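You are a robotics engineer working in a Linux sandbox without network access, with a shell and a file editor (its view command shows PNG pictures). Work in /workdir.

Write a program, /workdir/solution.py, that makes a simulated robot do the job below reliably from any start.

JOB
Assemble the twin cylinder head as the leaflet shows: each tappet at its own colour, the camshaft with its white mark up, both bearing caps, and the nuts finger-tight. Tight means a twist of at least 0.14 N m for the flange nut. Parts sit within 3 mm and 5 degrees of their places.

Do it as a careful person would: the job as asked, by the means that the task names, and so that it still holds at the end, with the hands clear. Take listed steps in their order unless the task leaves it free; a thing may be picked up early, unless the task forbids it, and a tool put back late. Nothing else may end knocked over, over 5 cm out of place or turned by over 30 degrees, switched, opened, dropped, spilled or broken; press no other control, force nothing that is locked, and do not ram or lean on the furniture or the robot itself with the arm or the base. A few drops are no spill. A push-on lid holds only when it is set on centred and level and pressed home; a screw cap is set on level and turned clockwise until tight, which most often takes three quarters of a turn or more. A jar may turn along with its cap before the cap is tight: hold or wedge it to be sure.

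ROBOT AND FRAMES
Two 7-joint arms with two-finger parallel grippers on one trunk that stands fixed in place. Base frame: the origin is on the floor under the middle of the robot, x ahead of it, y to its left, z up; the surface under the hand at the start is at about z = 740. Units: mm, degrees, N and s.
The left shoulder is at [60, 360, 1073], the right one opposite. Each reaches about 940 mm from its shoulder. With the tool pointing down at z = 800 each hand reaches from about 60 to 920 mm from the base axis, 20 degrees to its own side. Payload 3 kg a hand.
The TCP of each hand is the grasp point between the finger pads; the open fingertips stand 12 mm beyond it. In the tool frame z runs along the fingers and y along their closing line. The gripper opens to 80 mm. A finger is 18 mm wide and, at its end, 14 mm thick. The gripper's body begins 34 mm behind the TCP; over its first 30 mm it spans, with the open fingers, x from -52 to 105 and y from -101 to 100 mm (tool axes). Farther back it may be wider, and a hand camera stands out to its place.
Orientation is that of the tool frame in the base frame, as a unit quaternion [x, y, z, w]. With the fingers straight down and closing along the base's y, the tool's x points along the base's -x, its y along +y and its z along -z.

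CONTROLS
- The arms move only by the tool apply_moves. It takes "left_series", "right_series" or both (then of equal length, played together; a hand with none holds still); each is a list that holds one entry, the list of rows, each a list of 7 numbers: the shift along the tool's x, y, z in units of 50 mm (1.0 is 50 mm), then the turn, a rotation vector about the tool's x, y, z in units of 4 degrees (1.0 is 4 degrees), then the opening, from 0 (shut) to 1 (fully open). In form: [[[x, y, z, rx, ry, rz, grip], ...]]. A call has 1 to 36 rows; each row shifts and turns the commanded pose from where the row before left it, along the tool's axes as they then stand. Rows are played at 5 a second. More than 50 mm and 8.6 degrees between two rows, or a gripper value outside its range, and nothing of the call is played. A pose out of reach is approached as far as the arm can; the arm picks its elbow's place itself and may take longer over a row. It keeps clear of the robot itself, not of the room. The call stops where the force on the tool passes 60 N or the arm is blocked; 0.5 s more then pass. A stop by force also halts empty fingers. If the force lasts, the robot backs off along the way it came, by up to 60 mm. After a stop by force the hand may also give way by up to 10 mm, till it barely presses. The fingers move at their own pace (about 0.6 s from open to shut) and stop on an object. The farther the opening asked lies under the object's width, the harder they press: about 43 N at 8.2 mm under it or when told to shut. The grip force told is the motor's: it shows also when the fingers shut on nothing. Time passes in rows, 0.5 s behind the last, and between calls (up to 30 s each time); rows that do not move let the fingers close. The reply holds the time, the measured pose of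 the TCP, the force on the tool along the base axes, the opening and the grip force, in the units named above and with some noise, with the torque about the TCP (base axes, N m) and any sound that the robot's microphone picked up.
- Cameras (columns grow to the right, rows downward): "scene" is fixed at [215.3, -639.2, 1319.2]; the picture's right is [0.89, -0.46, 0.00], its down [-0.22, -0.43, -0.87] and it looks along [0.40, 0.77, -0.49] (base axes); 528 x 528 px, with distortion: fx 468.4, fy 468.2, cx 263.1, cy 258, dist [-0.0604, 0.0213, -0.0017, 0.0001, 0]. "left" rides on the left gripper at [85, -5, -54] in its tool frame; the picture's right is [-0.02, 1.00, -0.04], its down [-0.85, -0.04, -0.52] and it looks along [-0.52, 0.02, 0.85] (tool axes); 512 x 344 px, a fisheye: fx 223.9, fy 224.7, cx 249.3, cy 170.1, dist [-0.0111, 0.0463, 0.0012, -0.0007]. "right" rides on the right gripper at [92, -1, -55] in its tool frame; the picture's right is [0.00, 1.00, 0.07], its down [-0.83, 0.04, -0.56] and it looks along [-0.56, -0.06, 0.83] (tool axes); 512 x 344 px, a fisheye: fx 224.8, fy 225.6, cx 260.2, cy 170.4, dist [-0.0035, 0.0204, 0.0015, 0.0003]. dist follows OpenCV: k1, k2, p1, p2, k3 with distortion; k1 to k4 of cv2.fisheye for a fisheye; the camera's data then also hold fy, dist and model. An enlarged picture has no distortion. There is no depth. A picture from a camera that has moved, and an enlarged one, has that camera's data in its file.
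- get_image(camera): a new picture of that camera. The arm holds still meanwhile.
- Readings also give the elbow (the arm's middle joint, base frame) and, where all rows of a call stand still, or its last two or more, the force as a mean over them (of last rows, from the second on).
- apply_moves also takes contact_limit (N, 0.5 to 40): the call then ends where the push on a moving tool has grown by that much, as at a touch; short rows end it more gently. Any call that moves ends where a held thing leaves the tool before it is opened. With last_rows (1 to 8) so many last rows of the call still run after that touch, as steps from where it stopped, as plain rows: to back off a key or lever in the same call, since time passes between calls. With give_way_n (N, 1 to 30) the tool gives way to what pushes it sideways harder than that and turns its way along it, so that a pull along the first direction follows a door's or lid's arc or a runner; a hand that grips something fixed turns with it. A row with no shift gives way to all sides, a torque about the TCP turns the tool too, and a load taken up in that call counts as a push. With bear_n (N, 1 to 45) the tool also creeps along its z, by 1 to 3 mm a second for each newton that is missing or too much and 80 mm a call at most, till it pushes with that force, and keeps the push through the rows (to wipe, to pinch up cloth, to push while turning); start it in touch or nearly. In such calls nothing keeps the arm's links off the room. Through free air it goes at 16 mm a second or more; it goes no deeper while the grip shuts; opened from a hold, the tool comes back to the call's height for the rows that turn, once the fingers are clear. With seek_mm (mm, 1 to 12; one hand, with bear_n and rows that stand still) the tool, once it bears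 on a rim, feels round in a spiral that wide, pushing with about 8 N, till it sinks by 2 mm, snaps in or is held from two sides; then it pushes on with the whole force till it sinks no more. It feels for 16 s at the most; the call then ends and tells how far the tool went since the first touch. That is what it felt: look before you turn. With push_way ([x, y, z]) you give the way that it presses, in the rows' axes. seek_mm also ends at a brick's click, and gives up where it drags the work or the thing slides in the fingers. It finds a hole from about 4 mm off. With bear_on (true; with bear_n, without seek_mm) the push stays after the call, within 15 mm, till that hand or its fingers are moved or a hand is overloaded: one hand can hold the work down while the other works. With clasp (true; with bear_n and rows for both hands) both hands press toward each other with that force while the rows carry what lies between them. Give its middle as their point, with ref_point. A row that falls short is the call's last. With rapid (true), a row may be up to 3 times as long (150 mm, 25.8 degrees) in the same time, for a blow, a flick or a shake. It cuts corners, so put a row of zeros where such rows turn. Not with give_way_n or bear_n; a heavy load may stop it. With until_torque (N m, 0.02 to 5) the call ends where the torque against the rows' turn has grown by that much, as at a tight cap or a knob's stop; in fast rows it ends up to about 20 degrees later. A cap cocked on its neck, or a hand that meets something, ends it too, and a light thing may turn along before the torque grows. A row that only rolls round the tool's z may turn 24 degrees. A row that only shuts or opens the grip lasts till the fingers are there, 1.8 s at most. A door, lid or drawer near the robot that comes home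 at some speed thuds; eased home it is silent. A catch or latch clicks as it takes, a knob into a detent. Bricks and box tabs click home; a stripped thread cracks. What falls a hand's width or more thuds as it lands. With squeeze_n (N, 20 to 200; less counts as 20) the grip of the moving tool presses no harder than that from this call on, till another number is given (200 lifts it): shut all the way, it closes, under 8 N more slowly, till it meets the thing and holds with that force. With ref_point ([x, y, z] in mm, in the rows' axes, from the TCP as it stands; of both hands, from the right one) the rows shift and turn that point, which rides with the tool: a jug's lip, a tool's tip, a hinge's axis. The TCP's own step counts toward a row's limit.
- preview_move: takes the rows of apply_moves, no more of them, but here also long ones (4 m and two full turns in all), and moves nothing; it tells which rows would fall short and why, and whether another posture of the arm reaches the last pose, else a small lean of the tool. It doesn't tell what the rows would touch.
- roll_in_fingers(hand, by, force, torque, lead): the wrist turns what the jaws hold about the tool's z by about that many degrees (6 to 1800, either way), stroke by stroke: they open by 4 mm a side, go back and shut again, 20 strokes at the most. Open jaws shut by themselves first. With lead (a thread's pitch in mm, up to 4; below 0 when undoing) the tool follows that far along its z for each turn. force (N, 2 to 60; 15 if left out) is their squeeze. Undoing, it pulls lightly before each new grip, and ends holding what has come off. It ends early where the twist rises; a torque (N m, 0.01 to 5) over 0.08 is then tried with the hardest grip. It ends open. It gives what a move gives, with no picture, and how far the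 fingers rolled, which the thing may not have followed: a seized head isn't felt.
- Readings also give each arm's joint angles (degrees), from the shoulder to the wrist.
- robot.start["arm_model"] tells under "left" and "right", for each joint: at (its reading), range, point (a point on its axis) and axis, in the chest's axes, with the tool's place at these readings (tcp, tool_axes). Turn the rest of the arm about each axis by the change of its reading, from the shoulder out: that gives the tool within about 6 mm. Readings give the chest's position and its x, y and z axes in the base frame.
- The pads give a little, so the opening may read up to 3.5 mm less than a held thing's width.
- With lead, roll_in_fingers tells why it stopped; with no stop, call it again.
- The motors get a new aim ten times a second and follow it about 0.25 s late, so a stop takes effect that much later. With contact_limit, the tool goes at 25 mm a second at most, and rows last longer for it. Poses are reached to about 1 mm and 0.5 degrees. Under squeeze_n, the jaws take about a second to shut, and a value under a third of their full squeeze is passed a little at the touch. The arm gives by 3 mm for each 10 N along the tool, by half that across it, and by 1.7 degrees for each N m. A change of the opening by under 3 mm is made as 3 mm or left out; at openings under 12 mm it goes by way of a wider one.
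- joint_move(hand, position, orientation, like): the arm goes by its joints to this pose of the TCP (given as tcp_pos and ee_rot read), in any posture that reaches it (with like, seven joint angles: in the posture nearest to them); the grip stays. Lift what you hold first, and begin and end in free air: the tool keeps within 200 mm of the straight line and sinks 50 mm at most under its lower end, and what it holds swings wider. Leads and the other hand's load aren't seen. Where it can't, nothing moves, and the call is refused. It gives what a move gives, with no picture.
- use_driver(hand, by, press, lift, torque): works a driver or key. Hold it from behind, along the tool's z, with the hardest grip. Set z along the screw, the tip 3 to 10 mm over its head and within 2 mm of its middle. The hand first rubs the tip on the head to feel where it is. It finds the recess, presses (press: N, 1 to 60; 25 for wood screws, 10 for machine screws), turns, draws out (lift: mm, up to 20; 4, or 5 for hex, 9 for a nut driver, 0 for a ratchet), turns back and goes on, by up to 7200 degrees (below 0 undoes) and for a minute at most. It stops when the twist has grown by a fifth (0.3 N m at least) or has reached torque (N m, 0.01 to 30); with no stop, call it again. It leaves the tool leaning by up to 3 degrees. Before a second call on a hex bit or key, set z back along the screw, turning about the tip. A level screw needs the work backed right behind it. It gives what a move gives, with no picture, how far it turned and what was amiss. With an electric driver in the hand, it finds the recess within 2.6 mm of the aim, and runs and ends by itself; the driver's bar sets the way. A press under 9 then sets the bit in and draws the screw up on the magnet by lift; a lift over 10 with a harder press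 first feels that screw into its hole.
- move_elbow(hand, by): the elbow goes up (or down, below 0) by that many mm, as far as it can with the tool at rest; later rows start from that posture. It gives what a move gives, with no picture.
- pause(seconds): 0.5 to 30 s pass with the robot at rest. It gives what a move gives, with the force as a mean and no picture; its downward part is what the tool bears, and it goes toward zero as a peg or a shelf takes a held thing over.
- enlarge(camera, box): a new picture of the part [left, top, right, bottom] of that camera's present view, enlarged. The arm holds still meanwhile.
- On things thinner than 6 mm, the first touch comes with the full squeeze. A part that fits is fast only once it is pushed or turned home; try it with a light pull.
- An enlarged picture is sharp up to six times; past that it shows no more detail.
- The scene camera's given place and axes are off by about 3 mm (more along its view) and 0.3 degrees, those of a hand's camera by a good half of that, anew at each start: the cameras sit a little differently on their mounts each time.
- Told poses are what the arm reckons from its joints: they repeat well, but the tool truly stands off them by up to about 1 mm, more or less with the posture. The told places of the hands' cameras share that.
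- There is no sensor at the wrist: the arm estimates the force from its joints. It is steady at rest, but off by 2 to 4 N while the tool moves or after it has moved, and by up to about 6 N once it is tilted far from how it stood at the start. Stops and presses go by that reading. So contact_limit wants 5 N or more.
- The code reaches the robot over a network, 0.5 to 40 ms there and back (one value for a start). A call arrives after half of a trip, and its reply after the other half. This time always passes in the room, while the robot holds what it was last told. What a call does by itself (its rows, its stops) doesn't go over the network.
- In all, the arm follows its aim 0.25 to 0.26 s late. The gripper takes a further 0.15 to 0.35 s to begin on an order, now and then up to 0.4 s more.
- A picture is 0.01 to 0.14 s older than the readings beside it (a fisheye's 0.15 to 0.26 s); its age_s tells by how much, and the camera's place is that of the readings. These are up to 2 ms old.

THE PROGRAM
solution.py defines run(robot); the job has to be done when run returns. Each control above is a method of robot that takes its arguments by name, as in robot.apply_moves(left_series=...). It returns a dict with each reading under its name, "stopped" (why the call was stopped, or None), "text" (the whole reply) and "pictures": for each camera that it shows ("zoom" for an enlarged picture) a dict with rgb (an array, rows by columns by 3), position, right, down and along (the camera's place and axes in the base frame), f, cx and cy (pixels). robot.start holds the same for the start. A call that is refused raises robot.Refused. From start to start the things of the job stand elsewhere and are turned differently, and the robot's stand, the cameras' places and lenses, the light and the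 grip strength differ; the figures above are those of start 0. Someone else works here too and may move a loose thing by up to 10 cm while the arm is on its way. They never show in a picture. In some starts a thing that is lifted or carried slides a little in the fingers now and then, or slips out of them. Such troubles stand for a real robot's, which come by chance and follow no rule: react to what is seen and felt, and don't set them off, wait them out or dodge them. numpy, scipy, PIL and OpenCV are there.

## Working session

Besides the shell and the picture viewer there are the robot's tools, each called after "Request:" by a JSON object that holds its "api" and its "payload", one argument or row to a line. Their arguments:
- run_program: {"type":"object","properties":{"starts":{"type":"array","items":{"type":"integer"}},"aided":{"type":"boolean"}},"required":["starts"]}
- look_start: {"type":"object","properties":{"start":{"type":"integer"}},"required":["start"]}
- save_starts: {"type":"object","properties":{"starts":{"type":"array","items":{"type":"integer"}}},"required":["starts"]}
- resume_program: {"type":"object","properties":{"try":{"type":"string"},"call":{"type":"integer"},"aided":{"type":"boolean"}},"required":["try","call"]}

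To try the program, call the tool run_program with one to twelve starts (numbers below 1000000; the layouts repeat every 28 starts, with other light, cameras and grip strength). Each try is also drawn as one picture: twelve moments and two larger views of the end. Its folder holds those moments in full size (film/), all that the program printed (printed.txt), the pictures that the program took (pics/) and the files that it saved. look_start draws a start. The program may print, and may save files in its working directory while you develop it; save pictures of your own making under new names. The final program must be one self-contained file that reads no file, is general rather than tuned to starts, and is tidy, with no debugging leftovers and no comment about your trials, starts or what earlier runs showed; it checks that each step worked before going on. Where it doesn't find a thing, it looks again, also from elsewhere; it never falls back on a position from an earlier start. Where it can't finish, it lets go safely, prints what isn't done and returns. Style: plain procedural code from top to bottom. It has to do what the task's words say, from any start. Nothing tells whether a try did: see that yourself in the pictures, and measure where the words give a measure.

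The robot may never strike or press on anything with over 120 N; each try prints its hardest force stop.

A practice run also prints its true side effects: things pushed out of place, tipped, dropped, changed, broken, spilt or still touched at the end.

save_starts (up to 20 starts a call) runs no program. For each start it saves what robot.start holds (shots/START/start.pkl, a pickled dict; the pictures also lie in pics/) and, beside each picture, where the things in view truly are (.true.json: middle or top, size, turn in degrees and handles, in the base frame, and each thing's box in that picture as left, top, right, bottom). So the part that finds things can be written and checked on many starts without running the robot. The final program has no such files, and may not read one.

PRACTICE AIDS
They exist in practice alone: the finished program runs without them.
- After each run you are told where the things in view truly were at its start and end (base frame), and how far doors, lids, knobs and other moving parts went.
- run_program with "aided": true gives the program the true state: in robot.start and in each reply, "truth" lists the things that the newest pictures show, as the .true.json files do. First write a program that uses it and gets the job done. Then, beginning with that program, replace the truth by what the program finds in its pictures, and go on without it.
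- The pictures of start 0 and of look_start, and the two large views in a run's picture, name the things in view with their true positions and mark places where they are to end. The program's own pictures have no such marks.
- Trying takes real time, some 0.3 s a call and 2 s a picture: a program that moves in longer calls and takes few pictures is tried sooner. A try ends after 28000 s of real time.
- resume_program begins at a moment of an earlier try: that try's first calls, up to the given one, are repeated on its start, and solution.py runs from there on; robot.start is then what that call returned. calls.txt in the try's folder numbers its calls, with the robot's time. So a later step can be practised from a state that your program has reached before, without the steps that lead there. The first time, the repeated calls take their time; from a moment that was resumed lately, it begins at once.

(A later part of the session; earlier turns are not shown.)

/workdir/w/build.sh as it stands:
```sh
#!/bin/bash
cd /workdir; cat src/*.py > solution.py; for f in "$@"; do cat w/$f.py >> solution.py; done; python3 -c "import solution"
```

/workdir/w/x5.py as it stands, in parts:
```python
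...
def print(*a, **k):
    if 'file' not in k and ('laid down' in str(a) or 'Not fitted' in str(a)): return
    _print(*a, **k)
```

```bash
cd /workdir && w/lg.sh 054_start246 150 185 170 | grep -n "drag\|cl15" ; cat src/a_geometry.py src/c_vision.py src/f_survey.py
```

```text
21: 168 301 drag_clear left
22: 169 302 * {cl15} [543.2, 69.3, 773.3] F [0.6, 1.1, -3.4] gap 41.0 
23: 170 304 * {cl15} [544.5, 71.0, 774.1] F [2.6, 1.6, -1.4] gap 41.0 ["stopped in row 9 (left hand): the force on the tool changed by as much as was asked; the commanded po
24: 171 306 * {cl15} [536.6, 72.9, 778.0] F [7.7, -3.5, -4.2] gap 41.0 
25: 172 308 * {cl15} [536.3, 73.0, 778.3] F [4.4, -1.9, -3.8] gap 41.0 ["stopped in row 8 (left hand): the force on the tool changed by as much as was asked; the commanded p
26: 173 310 * {cl15} [553.4, 67.8, 781.1] F [0.2, 0.1, -5.7] gap 41.0 
27: 174 318 * {cl15} [583.4, 166.7, 783.4] F [0.5, 0.8, -4.9] gap 41.0 
28: 175 320 * {cl15} [584.2, 171.9, 783.2] F [0.2, 0.9, -3.0] gap 41.0 
30: 177 324 <drag_clear -> None 
"""Assemble the twin cylinder head: tappets, camshaft, bearing caps, nuts.

Things are found by laying the edges of small solid models over the pictures of the hand
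cameras. Each part is measured where it lies, again in the fingers and once more in its
seat; one that is lost on the way is looked for anew. The job itself stands at the end.
Lengths are in mm, angles in degrees, poses are 4 x 4 matrices.
"""
import itertools
from types import SimpleNamespace

import cv2
import numpy as np
from scipy import ndimage
from scipy.spatial import ConvexHull
from scipy.spatial.transform import Rotation

# ---------------------------------------------------------------- geometry

UP = np.array([0.0, 0.0, 1.0])


def unit(v):
    return v / (np.linalg.norm(v, axis=-1, keepdims=True) + 1e-12)


def wrap(angle, period=360):
    return (angle + period / 2) % period - period / 2


def frame(position=(0, 0, 0), yaw=0, pitch=0, roll=0):
    pose = np.eye(4)
    pose[:3, :3] = Rotation.from_euler("ZYX", [yaw, pitch, roll], degrees=True).as_matrix()
    pose[:3, 3] = position
    return pose


def apply(pose, points):
    return np.asarray(points, float) @ pose[:3, :3].T + pose[:3, 3]


def inverse(pose):
    return np.linalg.inv(pose)


def shifted(pose, by):
    pose = pose.copy()
    pose[:3, 3] += by
    return pose


def at_height(pose, z):
    return shifted(pose, (z - pose[2, 3]) * UP)


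def swung(pose, yaw, centre):
    """The pose after a turn about the vertical through a centre."""
    return frame(centre, yaw) @ frame(-centre) @ pose


def end_for_end(pose):
    return swung(pose, 180, pose[:3, 3])


def heading(pose):
    return np.degrees(np.arctan2(pose[1, 0], pose[0, 0]))


def angle_between(a, b):
    return np.degrees(np.arccos(np.clip(unit(a) @ unit(b), -1, 1)))


def turn_between(a, b):
    return np.degrees(np.arccos(np.clip((np.sum(a[:3, :3] * b[:3, :3]) - 1) / 2, -1, 1)))


def distance(a, b):
    return np.linalg.norm(a[:3, 3] - b[:3, 3])


def magnified(pose, factor, centre):
    """The pose, and the scale that it carries, blown up about a centre."""
    return frame(centre) @ np.diag([factor, factor, factor, 1]) @ frame(-centre) @ pose


def blend(start, goal, part):
    """The pose that lies this part of the way from start to goal."""
    turn = Rotation.from_matrix(start[:3, :3].T @ goal[:3, :3]).as_rotvec()
    pose = shifted(start, part * (goal - start)[:3, 3])
    pose[:3, :3] = start[:3, :3] @ Rotation.from_rotvec(part * turn).as_matrix()
    return pose


def tool_frame(position, yaw=0, pitch=0, roll=0):
    """A hand with its fingers down; pitch leans it about the closing line, camera up."""
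    return frame(position, yaw, 0, roll) @ frame(pitch=pitch + 180)


# ---------------------------------------------------------------- pictures and edges


def make_view(shot, gains=1.0):
    """A picture with its camera's pose and its log colours; screens are the known things that may hide others."""
    view = {key: shot[key] for key in ("f", "cx", "cy")}
    view["fy"] = shot.get("fy", shot["f"])
    view["fisheye"] = shot["dist"] if shot.get("model") == "fisheye" else None
    view["pose"] = np.eye(4)
    view["pose"][:3] = np.transpose([shot[key] for key in ("right", "down", "along", "position")])
    rgb = np.minimum(np.multiply(shot["rgb"], gains), 255).astype(np.float32)
    view["rgb"] = rgb.astype(np.uint8)
    view["log"] = np.log(rgb + 0.25 * float(np.median(rgb)) + 6)
    view["screens"] = []
    return view


def white_balance(rgb):
    """The gains that take the colour cast off the palest pixels that are not burnt out."""
    pixels = rgb[rgb.max(2) < 250]
    white = np.median(pixels[pixels.min(1) >= np.percentile(pixels.min(1), 95)], 0) + 2
    return white[1] / white


def project(view, points):
    p = (np.asarray(points, float) - view["pose"][:3, 3]) @ view["pose"][:3, :3]
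    if view["fisheye"] is None:
        factor = 1 / np.maximum(p[..., 2], 1.0)
    else:
        radius = np.hypot(p[..., 0], p[..., 1]) + 1e-9
        theta = np.arctan2(radius, p[..., 2])
        factor = theta * np.polyval(np.r_[view["fisheye"][::-1], 1], np.minimum(theta, 1.6) ** 2) / radius
    return np.stack([view["cx"] + view["f"] * factor * p[..., 0],
                     view["cy"] + view["fy"] * factor * p[..., 1]], -1)


def on_level(view, pixels, z):
    """Where the rays through pixels of an enlarged picture meet a level plane."""
    flat = (np.asarray(pixels, float) - (view["cx"], view["cy"])) / (view["f"], view["fy"])
    rays = np.concatenate([flat, np.ones_like(flat[..., :1])], -1) @ view["pose"][:3, :3].T
    eye = view["pose"][:3, 3]
    return eye + rays * (z - eye[2]) / np.minimum(rays[..., 2:], -1e-3)


def level_under(view, z):
    """For every pixel, its point on a level plane."""
    return on_level(view, np.stack(np.indices(view["rgb"].shape[:2])[::-1], -1), z)


def in_picture(view, points, border=2):
    pixels = project(view, points)
    size = np.array(view["rgb"].shape[1::-1])
    return ((pixels >= border) & (pixels <= size - 1 - border)).all(-1)


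def sample(view, points, image=None):
    """The picture's log colours at points of the room."""
    pixels = project(view, points).astype(np.float32)
    grid = pixels.reshape(pixels.shape[0], -1, 2)
    values = cv2.remap(view["log"] if image is None else image, grid, None, cv2.INTER_LINEAR,
                       borderMode=cv2.BORDER_REPLICATE)
    return values.reshape(pixels.shape[:-1] + (-1,))


def pixel_size(view, point):
    """How many mm a pixel spans at this point."""
    across = unit(np.cross(point - view["pose"][:3, 3], view["pose"][:3, 1]))
    return 1 / np.linalg.norm(project(view, point + across) - project(view, point))


def hidden(model, points, eye, margin=0.0):
    """Which points the model hides from the eye, all in the model's frame."""
    result = np.zeros(len(points), bool)
    rays = unit(eye - points)
    for solid in model["solids"]:
        normals, offsets = solid["planes"][:, :3], solid["planes"][:, 3]
        rate = rays @ normals.T + 1e-9
        cross = -(points @ normals.T + offsets - margin) / rate
        enter = np.where(rate < 0, cross, 0).max(1)
        leave = np.where(rate > 0, cross, 1e9).min(1)
        result |= (np.maximum(enter, 0) < leave) & (enter < np.linalg.norm(eye - points, axis=1))
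    return result


def in_sight(view, points):
    """Which points are in the picture and not behind the fingers or a known thing."""
    seen = in_picture(view, points)
    for model, pose in view["screens"]:
        back = inverse(pose)
        seen[seen] = ~hidden(model, apply(back, points[seen]), apply(back, view["pose"][:3, 3]))
    return seen


def visible_edges(model, pose, view, screened=True):
    """Points on the edges that the view shows, their tangents, normals and polarity."""
    eye = view["pose"][:3, 3]
    local_eye = apply(inverse(pose), eye)
    rows = model["edges"]
    sight = unit(local_eye - rows[:, :3])
    first, second = (np.sum(rows[:, k:k + 3] * sight, 1) for k in (6, 9))
    outline = (first > 0) != (second > 0)
    rows = rows[outline | ((rows[:, 15] > 0) & (np.minimum(first, second) > 0.12))]
    lifted = rows[:, :3] + unit(rows[:, 6:9] + rows[:, 9:12]) * (0.15 + rows[:, 16:17])
    keep = ~hidden(model, lifted, local_eye)
    if screened:
        keep[keep] = in_sight(view, apply(pose, lifted[keep]))
    rows = rows[keep]
    points, tangents = apply(pose, rows[:, :3]), unit(rows[:, 3:6] @ pose[:3, :3].T)
    sight = unit(eye - points)
    normals = np.cross(tangents, sight)
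    keep = np.linalg.norm(normals, axis=1) > 0.3
    normals = unit(normals)
    polarity = -np.sign(np.sum(rows[:, 12:15] @ pose[:3, :3].T * normals, 1).round(2))
    return points[keep], np.cross(sight, normals)[keep], normals[keep], polarity[keep]


def edge_peaks(model, pose, view, reach):
    """For each model edge point, the picture's edges across it: offsets and strengths."""
    points, tangents, normals, polarity = visible_edges(model, pose, view)
    if len(points) < 3:
        return None
    pixel = pixel_size(view, points.mean(0))
    step = max(0.8 * pixel, reach / 24)
    half = int(np.ceil(reach / step)) + 3
    across = np.arange(-half, half + 1) * step
    along = np.arange(-2, 3) * step
    patch = sample(view, points[:, None, None] + across[:, None, None] * normals[:, None, None]
                   + along[:, None] * tangents[:, None, None])
    rise = ndimage.gaussian_filter1d(patch.mean(2), 1.2, 1, order=1, mode="nearest")
    slope = np.tensordot(patch, np.arange(-2, 3) / 10, (2, 0))
    askew = np.mean(ndimage.gaussian_filter1d(slope, 1.2, 1) ** 2, 2)
    size = np.sqrt(np.mean(rise ** 2, 2))
    strength = size ** 2 / (size ** 2 + 5 * askew + 0.018 ** 2) * (1 - 0.25 * np.exp(-size / 0.08))
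    strength *= rise.mean(2) * polarity[:, None] >= 0
    before, here, after = size[:, :-2], size[:, 1:-1], size[:, 2:]
    strength = strength[:, 1:-1] * ((here > before) & (here >= after))
    offset = across[1:-1] + step * np.clip(
        0.5 * (after - before) / np.maximum(2 * here - before - after, 1e-6), -1, 1)
    best = np.argsort(-strength, 1)[:, :5]
    return (points, normals, np.take_along_axis(offset, best, 1), np.take_along_axis(strength, best, 1),
            np.full(len(points), max(0.2, 0.7 * pixel)))


def fit(model, pose, views, slack, reaches=(3, 1.5), axes=np.eye(3), pivot=None):
    """Move the model onto the views' edges; gives the pose and how well it lies, 0 to 1.

    slack tells how far the pose may be off: three shifts and three turns along the
    given axes, and the relative scale.
    """
    slack = np.r_[slack[:3], np.radians(slack[3:6]), slack[6] if len(slack) > 6 else 0]
    total, score = np.zeros(7), 0.0
    for reach in reaches:
        found = [peaks for peaks in (edge_peaks(model, pose, view, reach) for view in views) if peaks]
        if not found:
            return pose, 0.0
        points, normals, offsets, strengths, floor = (np.concatenate(column) for column in zip(*found))
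        centre = pose[:3, 3] if pivot is None else pivot
        arm = points - centre
        jacobian = np.c_[normals @ axes, np.cross(arm, normals) @ axes, np.sum(arm * normals, 1)] * slack
        change, index = np.zeros(7), np.arange(len(points))
        for width in reach * np.array([0.7, 0.5, 0.35, 0.25, 0.17, 0.12]):
            width = np.maximum(width, floor)
            miss = offsets - (jacobian @ change)[:, None]
            likely = strengths * np.exp(-0.5 * (miss / width[:, None]) ** 2)
            best = likely.argmax(1)
            weighted = jacobian.T * (0.2 * likely[index, best] / width ** 2)
            change = np.linalg.solve(weighted @ jacobian + np.eye(7), weighted @ offsets[index, best] - total)
        miss = offsets - (jacobian @ change)[:, None]
        likely = strengths * np.exp(-0.5 * (miss / (1.5 * floor[:, None])) ** 2)
        score = likely.max(1).sum() / (len(points) + 5)
        total += change
        change = change * slack
        motion = np.eye(4)
        motion[:3, :3] = Rotation.from_rotvec(axes @ change[3:6]).as_matrix() * (1 + change[6])
        motion[:3, 3] = centre + axes @ change[:3] - motion[:3, :3] @ centre
        pose = motion @ pose
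    return pose, score


def scan(model, poses, view, cell, radius, ignored=None):
    """Slide the model from each pose over a level, in steps of a cell; gives (match, pose), best first."""
    if not poses:
        return []
    factor = min(1.0, pixel_size(view, poses[0][:3, 3]) / cell)
    image = cv2.resize(view["log"], None, fx=factor, fy=factor, interpolation=cv2.INTER_AREA)
    rise = (ndimage.gaussian_filter(image, (0.8, 0.8, 0), (0, 1, 0))
            + 1j * ndimage.gaussian_filter(image, (0.8, 0.8, 0), (1, 0, 0)))
    field = np.mean(rise ** 2, 2) / (np.mean(abs(rise) ** 2, 2) + 0.04 ** 2)
    if ignored is not None:
        field *= 1 - cv2.resize(ignored.astype(np.float32), field.shape[::-1], interpolation=cv2.INTER_AREA)
    reach = int(np.ceil(radius / cell))
    field = np.pad(np.dstack([field.real, field.imag]), ((reach + 1,) * 2, (reach + 1,) * 2, (0, 0)))
    results = []
    for pose in poses:
        points, tangents, _, _ = visible_edges(model, pose, view, screened=False)
        seen = in_picture(view, points)
        if seen.sum() < 10:
            continue
        pixels = project(view, points[seen])
        runs = unit(project(view, points[seen] + tangents[seen]) - pixels) @ [1, 1j]
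        cells = np.round((pixels + 0.5) * factor - 0.5).astype(int)
        low, size = cells.min(0), np.ptp(cells, axis=0) + 1
        template = np.zeros((size[1], size[0], 2), np.float32)
        np.add.at(template, tuple((cells - low).T[::-1]), -np.c_[(runs ** 2).real, (runs ** 2).imag])
        window = field[low[1] + 1:, low[0] + 1:][:size[1] + 2 * reach, :size[0] + 2 * reach]
        _, match, _, at = cv2.minMaxLoc(cv2.matchTemplate(window.astype(np.float32), template, cv2.TM_CCORR))
        middle = points[seen].mean(0)
        moved = on_level(view, project(view, middle) + (np.array(at) - reach) / factor, middle[2])
        results.append((match / (seen.sum() + 0.3 * (~seen).sum() + 5), shifted(pose, moved - middle)))
    return sorted(results, key=lambda result: -result[0])


# ---------------------------------------------------------------- getting to know the work place

ROUGH_TABLE_Z = 740.0  # serves until the head is measured
EYE_HEIGHT = 420
STATIONS = ((0, -130), (-270, -70), (270, -70), (200, 90), (-200, 90), (0, 110), (430, -20), (-430, -20),
            (150, -220), (-150, -220), (400, 220), (-400, 220), (620, 60), (-620, 60))
NEEDED = {"tappet": 4, "camshaft": 1, "cap": 2, "nut": 4}


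def over_head(world, x, y, z=0):
    return apply(world.head, (x, y, z))


def spot_head(world, model):
    """Look over the table from one place after another until the head shows."""
    for x, y in itertools.product((490, 620, 380), (130, -130, 400, -400)):
        target = np.array([x + 70, y, world.table])
        arm = go_and_see(world, np.array([x, y, world.table + EYE_HEIGHT]), target)
        view = picture(world, arm, target, 250)
        pose, score = find_head(model, view, world.table)
        if score > 0.35:
            return pose, view
    raise RuntimeError("the cylinder head is nowhere to be seen")


def measure_head(world):
    """Find the head's pose, the scale of the set, the colours' order and the leaflet."""
    model = head_model()
    pose, first = spot_head(world, model)
    arm = min(world.arms, key=lambda arm: np.linalg.norm(arm.shoulder - pose[:3, 3]))
    close, wide = [], []
    for x, y in ((-150, -90), (150, -90), (130, 70), (-130, 70)):
        middle = apply(pose, (0, 0, RIM_Z))
        go_and_see(world, apply(pose, (x, y, 0)) + EYE_HEIGHT * UP, apply(pose, (x / 2, 70, 0)), [arm])
        close.append(dict(picture(world, arm, middle, 150), arm=arm))
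        wide.append(picture(world, arm, apply(pose, (x / 2, 70, 0)), 290))
        starts = [magnified(pose, factor, first["pose"][:3, 3]) for factor in np.arange(0.94, 1.07, 0.02)]
        pose, _ = max((fit(model, start, [first] + close, (5, 5, 10, 0, 0, 2, 0.04), (8, 5, 3))
                       for start in starts), key=lambda result: result[1])
    pose, score = fit(model, pose, close, (3, 3, 5, 0, 0, 1, 0.02), (3, 1.5, 1.5))
    world.colours = [max((colour_at(view, apply(pose, patch_points(x))) for view in close),
                         key=lambda result: result[1])[0] for x in BORE_X]
    if score < 0.3 or set(world.colours) != set(COLOURS):
        raise RuntimeError("the cylinder head does not look as expected")
    world.scale, world.table, world.bare_head = pose[2, 2], pose[2, 3], close
    world.head = magnified(pose, 1 / world.scale, pose[:3, 3])
    world.models = {name: scaled(make(), world.scale) for name, make in (
        ("head", head_model), ("rest", rest_model), ("tappet", tappet_model), ("camshaft", camshaft_model),
        ("cap", cap_model), ("nut", nut_model))}
    world.fixtures.append((world.models["head"], world.head))
    measure_leaflet(world, wide)


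def measure_leaflet(world, views):
    """Add the leaflet to the things that the hands must keep clear of, with a wide margin if it shows badly."""
    shades = []
    for view in views:
        view["screens"] = view["fingers"] + world.fixtures
        bare, palest = map_table(world, view), view["log"].min(2)
        white = ndimage.grey_closing(palest, 25) > np.median(palest[bare] if bare.any() else palest) + 0.5
        shade = np.where(bare, -1, white & ~silhouette(view, view["screens"], 4))
        shades.append(cv2.GaussianBlur(shade.astype(np.float32), (0, 0), 4))
    pose, score = find_leaflet(world.head, views, shades)
    scale = np.linalg.norm(pose[:3, 0])
    model = scaled(leaflet_model(4 if score > 0.4 else 25), scale)
    world.fixtures.append((model, magnified(pose, 1 / scale, pose[:3, 3])))


def map_table(world, view):
    """Add the bare table that a view shows to the map; gives its pixels."""
    round_head = apply(world.head, lattice((-250, 250), (-140, 80), (0, 0), 10).reshape(-1, 3))
    bare = bare_pixels(view, np.vstack([round_head, GRID[world.bare] + world.table * UP]))
    world.bare |= on_grid(view, bare, world.table)
    return bare


def add_part(world, kind, pose, view):
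    part = SimpleNamespace(kind=kind, model=world.models[kind], pose=pose, seated=False)
    part.colour = tappet_colour(part, view)
    world.parts.append(part)


def forget(world, part, doubtful=False):
    """Strike a loose part off the list, so that it is looked for anew."""
    world.parts = [other for other in world.parts if other is not part or part.seated]
    world.last_seen = np.r_[part.pose[:2, 3], world.table]
    if doubtful:
        world.doubts.append(part.pose)


def is_mirage(world, pose):
    """Whether a part seen at this very place has come to nothing time and again."""
    return sum(distance(doubt, pose) < 15 for doubt in world.doubts) >= 3


def missing(world):
    return [kind for kind, count in NEEDED.items() if sum(part.kind == kind for part in world.parts) < count]


def find_camshaft(world, arm, view, bare):
    """Look for the camshaft at the large spots of a view, on its rest and on the head."""
    model = world.models["camshaft"]
    spots = list(large_spots(view, odd_pixels(view, bare), world.table + 28)[:3])
    if world.rest is not None:
        spots += [apply(world.rest, (0, 0, REST_Z * world.scale)), over_head(world, 0, 0, SADDLE_Z * world.scale)]
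    for spot in spots:
        pose, score = find_long_thing(model, view, spot, 70)
        if score > 0.2:
            close = picture(world, arm, apply(pose, SHAFT_MIDDLE), 160)
            pose, score = fit_camshaft(model, pose, close)
            if score > 0.36:
                add_part(world, "camshaft", pose, close)
                return


def find_rest(world, arm, view, bare):
    """Add the camshaft's rest to the things that the hands must keep clear of."""
    spots = [part.pose[:3, 3] for part in world.parts if part.kind == "camshaft"]
    for spot in spots + list(large_spots(view, odd_pixels(view, bare), world.table)[:2]):
        spot = np.r_[spot[:2], world.table]
        if in_picture(view, spot, 40):
            pose, score = find_long_thing(world.models["rest"], picture(world, arm, spot, 170), spot, 100)
            if score > 0.48:
                world.rest = pose
                world.fixtures.append((world.models["rest"], pose))
                return


def look_over_table(world, arm, target, radius):
    """From where the hand stands, map the table round a target and name what lies there."""
    view = picture(world, arm, target, radius)
    bare = map_table(world, view)
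    if "camshaft" in missing(world):
        find_camshaft(world, arm, view, bare)
    if world.rest is None and "camshaft" not in missing(world):
        view["screens"] = view["fingers"] + known_things(world)
        find_rest(world, arm, view, bare)
    models = {kind: world.models[kind] for kind in ("tappet", "cap", "nut")}
    tried = []
    while set(missing(world)) & set(models) and len(tried) < 18:
        view["screens"] = view["fingers"] + known_things(world)
        spots = [spot for spot in small_spots(view, odd_pixels(view, bare), world.table)
                 if np.linalg.norm(spot - target) < radius and all(np.linalg.norm(spot - old) > 22 for old in tried)]
        if not spots:
            return
        tried.append(spots[0])
        close = picture(world, arm, spots[0] + 10 * UP, 75)
        found = identify(models, close, spots[0], 30)
        if found and not is_mirage(world, found[1]):
            add_part(world, *found, close)


def look_as_before(world, earlier, point, radius):
    """A new picture from where an earlier one was taken."""
    arm = earlier["arm"]
    arm.opening = 80.0
    make_way(world, arm)
    if not travel(world, arm, earlier["tool"]):
        travel(world, arm, earlier["tool"])
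    return picture(world, arm, point, radius)


def search_head(world):
    """Look for missing parts on and round the head, by what has changed since it was bare."""
    middle = over_head(world, 0, 0, RIM_Z * world.scale)
    views = [look_as_before(world, earlier, middle, 150) for earlier in world.bare_head]
    known = [(part.model, part.pose) for part in world.parts]
    changes = [new_edges(view, earlier, middle[2] - 20) * ~silhouette(view, known, 4)
               for view, earlier in zip(views, world.bare_head)]
    blots = [cv2.GaussianBlur(change, (0, 0), 3) for change in changes]
    for spot in changed_spots(world.head, views, changes)[:5]:
        kinds = [kind for kind in missing(world) if kind != "camshaft"]
        if not kinds:
            return
        near = spot + ring(8, 6)
        shown = [in_sight(view, near).mean() * sample(view, near, blot).mean() for view, blot in zip(views, blots)]
        pair = []
        for k in np.argsort(shown)[-2:]:
            close = look_as_before(world, world.bare_head[k], spot, 60)
            pair.append(dict(close, unchanged=sample(views[k], level_under(close, spot[2]), blots[k])[..., 0] < 0.05))
        for kind in kinds:
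            pose = find_tumbled(kind, world.models[kind], pair, spot)
            if pose is not None and not is_mirage(world, pose):
                add_part(world, kind, pose, pair[1])
                break


def survey(world):
    """Look for every part that is not accounted for, first where one was last seen."""
    stations = [over_head(world, x, y) for x, y in STATIONS]
    if world.last_seen is not None:
        stations = sorted(stations + [world.last_seen], key=lambda at: np.linalg.norm(at - world.last_seen))
    for count, station in enumerate(stations, 1):
        if not missing(world):
            return
        try:
            arm = go_and_see(world, station + EYE_HEIGHT * UP, station)
        except RuntimeError:
            continue
        look_over_table(world, arm, station, 240)
        if count == (2 if world.last_seen is not None else len(stations)) and missing(world):
            search_head(world)
```

```bash
cd /workdir && cat src/d_finding.py
```

```text
# ---------------------------------------------------------------- finding things in pictures

LEAST_SCORE = {"tappet": 0.39, "camshaft": 0.3, "cap": 0.41, "nut": 0.34}
HUES = {"red": 0, "yellow": 50, "green": 135, "blue": 220}


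def colour_match(rgb, colour):
    """How well pixels show one of the four marking colours, from 0 to 1."""
    pixels = np.asarray(rgb, np.float32)
    hue, saturation, value = cv2.cvtColor(pixels.reshape(-1, 1, 3), cv2.COLOR_RGB2HSV)[:, 0].T
    width = 22 if colour in ("red", "yellow") else 40
    match = (np.exp(-(wrap(hue - HUES[colour]) / width) ** 4) * np.clip((saturation - 0.15) / 0.25, 0, 1)
             * np.clip(value * saturation / 20, 0, 1))
    return match.reshape(pixels.shape[:-1])


def colour_at(view, points):
    """The marking colour that shows best at these points, and how well."""
    rgb = sample(view, points, view["rgb"])
    matches = [colour_match(rgb, colour).mean() for colour in COLOURS]
    return COLOURS[np.argmax(matches)], max(matches)


def patch_points(x):
    """Points on the colour patch beside the bore at x."""
    return block(x + np.arange(-6, 7, 3), (-59, -57), (RIM_Z,))


def head_guesses(view, table):
    """Poses of the head that would explain a row of the four colours, the likeliest first."""
    maps = {colour: cv2.GaussianBlur(colour_match(view["rgb"], colour), (0, 0), 2.5) for colour in COLOURS}
    spots = []
    for colour in ("green", "blue"):
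        _, _, stats, centres = cv2.connectedComponentsWithStats((maps[colour] > 0.2).astype(np.uint8))
        spots.append(on_level(view, centres[(stats[:, 4] > 25) & (stats[:, 4] < 3000)], table + RIM_Z))
    patches = np.array([(x, -61, RIM_Z - 4) for x in BORE_X])
    guesses = []
    for green, blue in itertools.product(*spots):
        for order in itertools.permutations(COLOURS):
            along = (blue - green) / (BORE_X[order.index("blue")] - BORE_X[order.index("green")])
            scale = np.linalg.norm(along)
            if not 0.8 < scale < 1.2:
                continue
            pose = frame(yaw=np.degrees(np.arctan2(along[1], along[0]))) @ np.diag([scale] * 3 + [1])
            pose[:3, 3] = green - apply(pose, patches[order.index("green")])
            match = min(sample(view, apply(pose, [patch]), maps[colour]).item()
                        for patch, colour in zip(patches, order))
            if match > 0.15:
                guesses.append((match, pose))
    return [pose for _, pose in sorted(guesses, key=lambda guess: -guess[0])[:8]]


def find_head(model, view, table):
    """The head's pose, scale included, in one view, and how well it fits."""
    poses = [pose @ frame((0, -61, 0), yaw) @ np.diag([scale, scale, scale, 1]) @ frame((0, 61, 0))
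             for pose in head_guesses(view, table) for yaw in (-4, 0, 4) for scale in (0.96, 1.04)]
    fits = [fit(model, pose, [view], (5, 5, 0, 0, 0, 4, 0.05), (10, 6, 4, 3))
            for _, pose in scan(model, poses, view, 3, 15)[:3]]
    return max(fits, key=lambda result: result[1], default=(None, 0.0))


def resting(model, pose, level):
    """The pose lowered or raised until the model touches the level."""
    return shifted(pose, UP * (level - apply(pose, model["corners"])[:, 2].min()))


def ways_to_lie(kind):
    """For each face or edge that a small part can lie on, its turns about the vertical."""
    faces = {"tappet": [(0, 0, 15), (90, 0, 360), (180, 0, 15)],
             "nut": [(0, 0, 60), (100, 30, 360), (94, 0, 360), (180, 0, 60)],
             "cap": [(0, 0, 180), (90, 0, 180), (180, 0, 180), (270, 0, 180)]}[kind]
    return [[frame(yaw=yaw, pitch=pitch) @ frame(yaw=spin) for yaw in range(0, turn, 6 if kind == "cap" else 15)]
            for pitch, spin, turn in faces]


def silhouette(view, things, grow=0):
    """The pixels that these models cover."""
    mask = np.zeros(view["rgb"].shape[:2], np.uint8)
    for model, pose in things:
        for solid in model["solids"]:
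            pixels = np.clip(project(view, apply(pose, solid["corners"])), -2e4, 2e4)
            cv2.fillConvexPoly(mask, cv2.convexHull(pixels.round().astype(np.int32)), 1)
    return cv2.dilate(mask, disc(grow)) > 0


def disc(radius):
    return cv2.getStructuringElement(cv2.MORPH_ELLIPSE, (2 * round(radius) + 1,) * 2)


def tappet_end(model, pose, view):
    """The colour on the end of a tappet that faces the camera, and whether the pose has that as its top."""
    facing = unit(view["pose"][:3, 3] - pose[:3, 3]) @ pose[:3, 2]
    end = np.sign(facing) * model["corners"][:, 2].max()
    points = apply(pose, lathe([(5, end), (10, end)]))
    points = points[in_sight(view, points)]
    if abs(facing) < 0.17 or len(points) < 8:
        return None, None
    rgb = np.median(sample(view, points, view["rgb"]), 0) + 4
    hue, saturation, _ = cv2.cvtColor(np.float32([[rgb]]), cv2.COLOR_RGB2HSV)[0, 0]
    colour = min(COLOURS, key=lambda colour: abs(wrap(hue - HUES[colour])))
    return (colour if saturation > 0.38 else None), facing > 0


def tappet_colour(part, view):
    """The colour of a tappet that stands upright; in the shade of any other pose it is not to be trusted."""
    upright = part.kind == "tappet" and part.pose[2, 2] > 0.7
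    return tappet_end(part.model, part.pose, view)[0] if upright else None


def shines_lengthwise(model, pose, view):
    """Whether the side of a lying tappet shows the stripes of light that run along a polished cylinder."""
    radius, _, top = model["corners"].max(0)
    side = apply(pose, [ring(radius, z) for z in top * np.linspace(-0.6, 0.6, 5)])
    facing = unit(side[2] - pose[:3, 3]) @ unit(view["pose"][:3, 3] - pose[:3, 3]) > 0.45
    light = sample(view, side[:, facing])[..., 2]
    return light.mean(0).std() > max(0.15, 2 * light.mean(1).std())


def shows_proper_face(model, pose, view):
    """Whether a cap shows the even top or the shaded arch that this pose turns to the camera."""
    facing = unit(view["pose"][:3, 3] - pose[:3, 3]) @ pose[:3, 2]
    face = np.sign(facing) * model["corners"][:, 2].max()
    points = apply(pose, lattice((-5, 5), (-17, 17), (face, face), 2)[:, :, 0])
    if abs(facing) < 0.55 or not in_sight(view, points.reshape(-1, 3)).all():
        return True
    light = np.median(sample(view, points).mean(2), 0)
    return (abs(light[2:] - light[:-2]).max() > 0.3) == (facing < 0)


def looks_right(kind, model, pose, view):
    """Whether the colours agree: a gleaming brass nut, a grey cap, a bright tappet coloured on its top alone."""
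    if kind == "tappet":
        colour, top = tappet_end(model, pose, view)
        return top in (None, colour is not None) and (abs(pose[2, 2]) > 0.5 or shines_lengthwise(model, pose, view))
    rgb = view["rgb"][silhouette(view, [(model, pose)])]
    core = view["log"][silhouette(view, [(scaled(model, 0.7), pose)])]
    if len(core) < 10:
        return False
    brass = np.mean(colour_match(rgb, "yellow") * (rgb.min(1) < 0.55 * rgb.max(1)))
    if kind == "nut":
        return brass > 0.25 and core.mean(1).std() > 0.13
    return brass < 0.6 and (kind == "camshaft" or shows_proper_face(model, pose, view))


def weight_of_match(model, pose, view, score):
    """The length of the edges that a fit explains beyond chance, in mm."""
    points = visible_edges(model, pose, view)[0]
    cells = project(view, points) * pixel_size(view, pose[:3, 3]) // 3
    return 3 * len(np.unique(cells, axis=0)) * (score - 0.2)


def could_lie(model, pose, view):
    """Whether a part at this pose is mostly in sight and not inside a known thing."""
    seen, facing = (len(visible_edges(model, pose, view, screened)[0]) for screened in (True, False))
    return seen > 0.55 * facing and clearance(apply(pose, 0.5 * model["edges"][:, :3]), view["screens"]) > -1.5


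def fits_all_round(model, pose, view):
    """Whether the fit rests on more than straight lines that all run the same way."""
    _, normals, offsets, strengths, floor = edge_peaks(model, pose, view, 1)
    support = (strengths * np.exp(-0.5 * (offsets / (1.5 * floor[:, None])) ** 2)).max(1)
    across = abs(normals @ np.linalg.eigh((normals.T * support) @ normals)[1][:, -1]) < 0.94
    return support[across].sum() > 0.24 * across.sum()


def settle(kind, model, start, view):
    """Fit a part from a pose in which it lies flat; it may turn out to be propped up on something."""
    tilt = 5 if rolls(kind, start) else 1
    pose, score = fit(model, start, [view], (2, 2, 1, tilt, tilt, 6), (2.5, 1.5, 1))
    if 0.22 < score < 0.55:
        propped, better = fit(model, pose, [view], (4, 4, 5, 10, 10, 6), (5, 3, 2, 1.5, 1))
        if better - 0.1 > score:
            return propped, better - 0.1
    return pose, score


def rolls(kind, pose):
    """Whether this is a round part lying on its side."""
    return kind in ("tappet", "nut") and abs(pose[2, 2]) < 0.5


def identify(models, view, spot, radius):
    """The small part that lies on the level of a spot and near it: its kind and pose, or None."""
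    matches = []
    known = 0.7 * silhouette(view, view["screens"], 3)
    for kind, model in models.items():
        for turns in ways_to_lie(kind):
            poses = [resting(model, shifted(turn, spot), spot[2]) for turn in turns]
            best = [pose for _, pose in scan(model, poses, view, 1.2 if kind == "cap" else 0.8, radius, known)[:6]]
            for start in best + [end_for_end(pose) for pose in best] if rolls(kind, turns[0]) else best[:4]:
                pose, score = settle(kind, model, start, view)
                if (score > LEAST_SCORE[kind] and could_lie(model, pose, view) and fits_all_round(model, pose, view)
                        and looks_right(kind, model, pose, view)):
                    matches.append((weight_of_match(model, pose, view, score), kind, pose))
    return max(matches, key=lambda match: match[0])[1:] if matches else None


def refit(part, pose, views, slack, axes=np.eye(3)):
    """A part's pose near the expected one, or None if it does not show there."""
    starts = [pose]
    for k, side in itertools.product(np.nonzero(np.array(slack) >= 2)[0], (-1.5, 1.5)):
        change = np.eye(6)[k] * side * slack[k]
        starts.append(shifted(pose, axes @ change[:3]))
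        starts[-1][:3, :3] = Rotation.from_rotvec(axes @ change[3:], degrees=True).as_matrix() @ pose[:3, :3]
    best, found = LEAST_SCORE[part.kind], None
    for start, spin in itertools.product(starts, (0, -20, 20) if part.kind == "nut" else (0,)):
        fitted, score = fit(part.model, start @ frame(yaw=spin), views, slack, (4, 2, 1, 1), axes)
        if score > best:
            best, found = score + 0.02, fitted
    return found


def find_long_thing(model, view, spot, radius):
    """The pose of the camshaft or its rest, lying level near a spot, and how well it fits."""
    poses = [frame(spot, yaw) for yaw in range(0, 360, 3)]
    fits = [fit(model, pose, [view], (5, 5, 1, 0, 0, 3), (6, 3, 2))
            for _, pose in scan(model, poses, view, 2, radius, 0.7 * silhouette(view, view["screens"], 2))[:8]]
    return max(fits, key=lambda result: result[1], default=(None, 0.0))


def find_mark(model, pose, view):
    """The roll from this pose of the camshaft at which its white mark shows, or None."""
    scale = model["corners"][:, 0].min() / -140
    rim = apply(pose, scale * np.array([ring(21.3, x, count=360, phase=90)[:, [2, 0, 1]] for x in (-137, -135, -133)]))
    light = sample(view, rim).min(2).mean(0)
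    inside, left, right = (np.roll(ndimage.uniform_filter1d(light, size, mode="wrap"), by)
                           for size, by in ((13, 0), (3, 13), (3, -13)))
    facing = np.sum(unit(rim[1] - rim[1].mean(0)) * unit(view["pose"][:3, 3] - rim[1]), 1) > 0.4
    contrast = (inside - np.maximum(left, right)) * facing * in_sight(view, rim[1])
    return wrap(contrast.argmax()) if contrast.max() > 0.42 else None


def fit_camshaft(model, pose, view):
    """The camshaft's pose from a rough one that may be rolled or the wrong way round, and its score."""
    starts = []
    for turn in (np.eye(4), frame(2 * SHAFT_MIDDLE, 180), frame(yaw=180)):
        poses = [pose @ turn @ frame(yaw=yaw, pitch=pitch, roll=roll)
                 for yaw in (-1.5, 1.5) for pitch in (-5, 0, 5) for roll in range(0, 360, 20)]
        starts += [start for _, start in scan(model, poses, view, 1.5, 25)[:4]]
    for _ in range(3):
        fits = [fit(model, start, [view], (3, 3, 6, 12, 4, 2), (5, 3, 2, 1.5), start[:3, :3]) for start in starts]
        pose, score = max(fits, key=lambda result: result[1], default=(pose, 0.0))
        mark = find_mark(model, pose, view)
        starts = [pose @ frame(roll=roll) for roll in (range(0, 360, 20) if mark is None else [mark])]
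    return pose, score


# ---------------------------------------------------------------- the table top

CELL = 5
GRID = lattice((100, 1300), (-1100, 1100), (0, 0), CELL)[:, :, 0]


def on_grid(view, mask, table):
    """A picture's mask carried over to the cells of the table."""
    cells = GRID + table * UP
    return in_picture(view, cells) & (sample(view, cells, mask.astype(np.float32))[..., 0] > 0.5)


def roughness(image):
    return np.linalg.norm([ndimage.gaussian_filter(image, (1.2, 1.2, 0), order)
                           for order in ((1, 0, 0), (0, 1, 0))], axis=(0, 3))


def bare_pixels(view, known):
    """The pixels that show nothing but table top, grown from points known to do so."""
    pixels = project(view, known[in_picture(view, known)]).round().astype(int)
    covered = silhouette(view, view["screens"], 1)
    seeds = tuple(pixels[~covered[pixels[:, 1], pixels[:, 0]]].T[::-1])
    if len(seeds[0]) < 20:
        return np.zeros_like(covered)
    tint = unit(cv2.GaussianBlur(view["rgb"].astype(np.float32), (0, 0), 1.2) + 4)
    table = unit(np.median(tint[seeds], 0))
    alike = np.linalg.norm(tint - table, axis=2) < max(0.06, 0.45 * np.linalg.norm(table - 3 ** -0.5))
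    labels, _ = ndimage.label(ndimage.binary_opening(alike & ~covered & (roughness(view["log"]) < 0.06)))
    counts = np.bincount(labels[seeds], minlength=labels.max() + 1)
    return (labels > 0) & (counts[labels] > 10)


def odd_pixels(view, bare):
    """How much each pixel on the table differs from its top, where no known thing accounts for it."""
    top = np.zeros(bare.shape, np.uint8)
    if bare.any():
        cv2.fillConvexPoly(top, cv2.convexHull(cv2.findNonZero(bare.astype(np.uint8))), 1)
    weight = cv2.GaussianBlur(bare.astype(np.float32), (0, 0), 12)[..., None]
    ground = cv2.GaussianBlur(view["log"] * bare[..., None], (0, 0), 12) / (weight + 1e-6)
    odd = np.minimum(np.linalg.norm(view["log"] - ground, axis=2), 0.8)
    return cv2.GaussianBlur(odd * ((top > 0) & ~bare & ~silhouette(view, view["screens"], 3)), (0, 0), 3.5)


def large_spots(view, odd, level):
    """The middles of the large odd patches, the largest first."""
    _, _, stats, centres = cv2.connectedComponentsWithStats((odd > 0.25).astype(np.uint8))
    order = 1 + np.argsort(-stats[1:, 4])
    return on_level(view, centres[order[stats[order, 4] > 1800]], level)


def small_spots(view, odd, level):
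    """Points of the table where a small part may lie, the likeliest first."""
    rows, columns = np.nonzero((odd > 0.25) & (odd == ndimage.maximum_filter(odd, 15)))
    order = np.argsort(-odd[rows, columns])
    return on_level(view, np.c_[columns, rows][order], level + 10) - 10 * UP


def new_edges(view, earlier, level):
    """How strongly each pixel shows an edge that an earlier view from the same place lacks, from 0 to 1."""
    before = ndimage.maximum_filter(roughness(sample(earlier, level_under(view, level))), 5)
    return np.clip((roughness(view["log"]) - 1.2 * before - 0.02) / 0.06, 0, 1)


def changed_spots(head, views, changes):
    """Points on and round the head where the views agree that something is new, the likeliest first."""
    points = apply(head, lattice((-172, 172), (-104, 104), (8, 160), 4))
    votes = [sample(view, points, cv2.GaussianBlur(change, (0, 0), 7))[..., 0] for view, change in zip(views, changes)]
    near = np.max(votes, 0) > 0.1
    seen = np.array([in_sight(view, points[near]) for view in views])
    points, agreed = points[near], np.sum(np.sqrt(np.array(votes)[:, near]) * seen, 0) / (seen.sum(0) + 0.7)
    spots = []
    while agreed.max(initial=0) > 0.2:
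        spots.append(points[agreed.argmax()])
        agreed[np.linalg.norm(points - spots[-1], axis=1) < 28] = 0
    return spots


def all_turns(kind):
    """Orientations that cover every way in which a part can be caught."""
    spins = {"tappet": (0,), "nut": (0, 30), "cap": range(0, 180, 12)}[kind]
    return [frame(yaw=yaw, pitch=pitch) @ frame(yaw=spin) for pitch in range(0, 181, 15) for spin in spins
            for yaw in np.linspace(0, 360, 1 + int(23 * np.sin(np.radians(pitch))), endpoint=False)]


def find_tumbled(kind, model, views, spot):
    """The pose of a part that lies anyhow near a spot, from two views, or None."""
    poses = [shifted(turn, spot) for turn in all_turns(kind)]
    cell, radius = (1.5, 30) if kind == "cap" else (1.0, 22)
    guesses, matches = [], []
    for view in views:
        fits = [fit(model, start, [view], (3, 3, 5, 8, 8, 8), (4, 2.5, 1.5, 1))
                for _, start in scan(model, poses, view, cell, radius, view["unchanged"])[:20]]
        for pose, _ in sorted(fits, key=lambda result: -weight_of_match(model, result[0], view, result[1]))[:6]:
            ray = unit((pose - view["pose"])[:3, 3])
            guesses.append(max((fit(model, shifted(pose, depth * ray), views, (3, 3, 5, 3, 3, 3), (3, 2, 1))
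                                for depth in range(-18, 19, 6)), key=lambda result: result[1])[0])
    for pose in guesses + [guess @ frame(pitch=180) for guess in guesses]:
        scores = [fit(model, pose, [view], (1, 1, 1, 1, 1, 1), (2, 1, 1))[1] for view in views]
        weight = sum(weight_of_match(model, pose, view, score) for view, score in zip(views, scores)
                     if looks_right(kind, model, pose, view))
        if weight > 0 and np.mean(scores) > LEAST_SCORE[kind] and any(could_lie(model, pose, view) for view in views):
            matches.append((weight, pose))
    return max(matches, key=lambda match: match[0], default=(0, None))[1]


def find_leaflet(head, views, shades):
    """The leaflet's pose, scale included, and how well it fits; shades are 1 where white and -1 on bare table."""
    slope = frame(roll=60)
    sheet = apply(slope, lattice((-195, 195), (15, 282), (0, 0), 50).reshape(-1, 3))
    beside = np.vstack([apply(slope, block((-235, 235), range(0, 200, 40), (0,))),
                        block(range(-200, 201, 40), (-20,), (0,))])
    feet = apply(head, lattice((-500, 500), (60, 460), (0, 0), 20).reshape(-1, 3))
    guesses = []
    for yaw in heading(head) + np.arange(-40, 41, 4):
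        match = 0
        for (view, shade), (points, weight) in itertools.product(zip(views, shades), ((sheet, 1), (beside, -0.6))):
            points = feet[:, None] + apply(frame(yaw=yaw), points)
            match += weight * np.mean(sample(view, points, shade)[..., 0] * in_picture(view, points), 1)
        guesses.append((match.max(), frame(feet[match.argmax()], yaw)))
    model = leaflet_model()
    return max((fit(model, pose, views, (15, 10, 2, 1, 0, 3, 0.04), (30, 15, 8, 4))
                for _, pose in sorted(guesses, key=lambda guess: -guess[0])[:6]), key=lambda result: result[1])
```

```bash
cd /workdir && cp -r src w/src_054 && w/build.sh && awk 'length>120' solution.py | wc -l && wc -l solution.py && grep -n "open(\|truth\|pickle\|imwrite\|debug\|time\." solution.py; python3 -m pyflakes solution.py 2>&1 | head; python3 - <<'EOF'
import ast,re
s=open('/workdir/solution.py').read()
t=ast.parse(s)
names=[n.name for n in t.body if isinstance(n,ast.FunctionDef)]
consts=[x.id for n in t.body if isinstance(n,ast.Assign) for tg in n.targets for x in ast.walk(tg) if isinstance(x,ast.Name)]
print([n for n in names+consts if len(re.findall(r'\b'+n+r'\b',s))<2], len(names), len(set(names)))
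EOF
```

```text
0
2030 solution.py
python3.13: No module named pyflakes
[] 174 174
```

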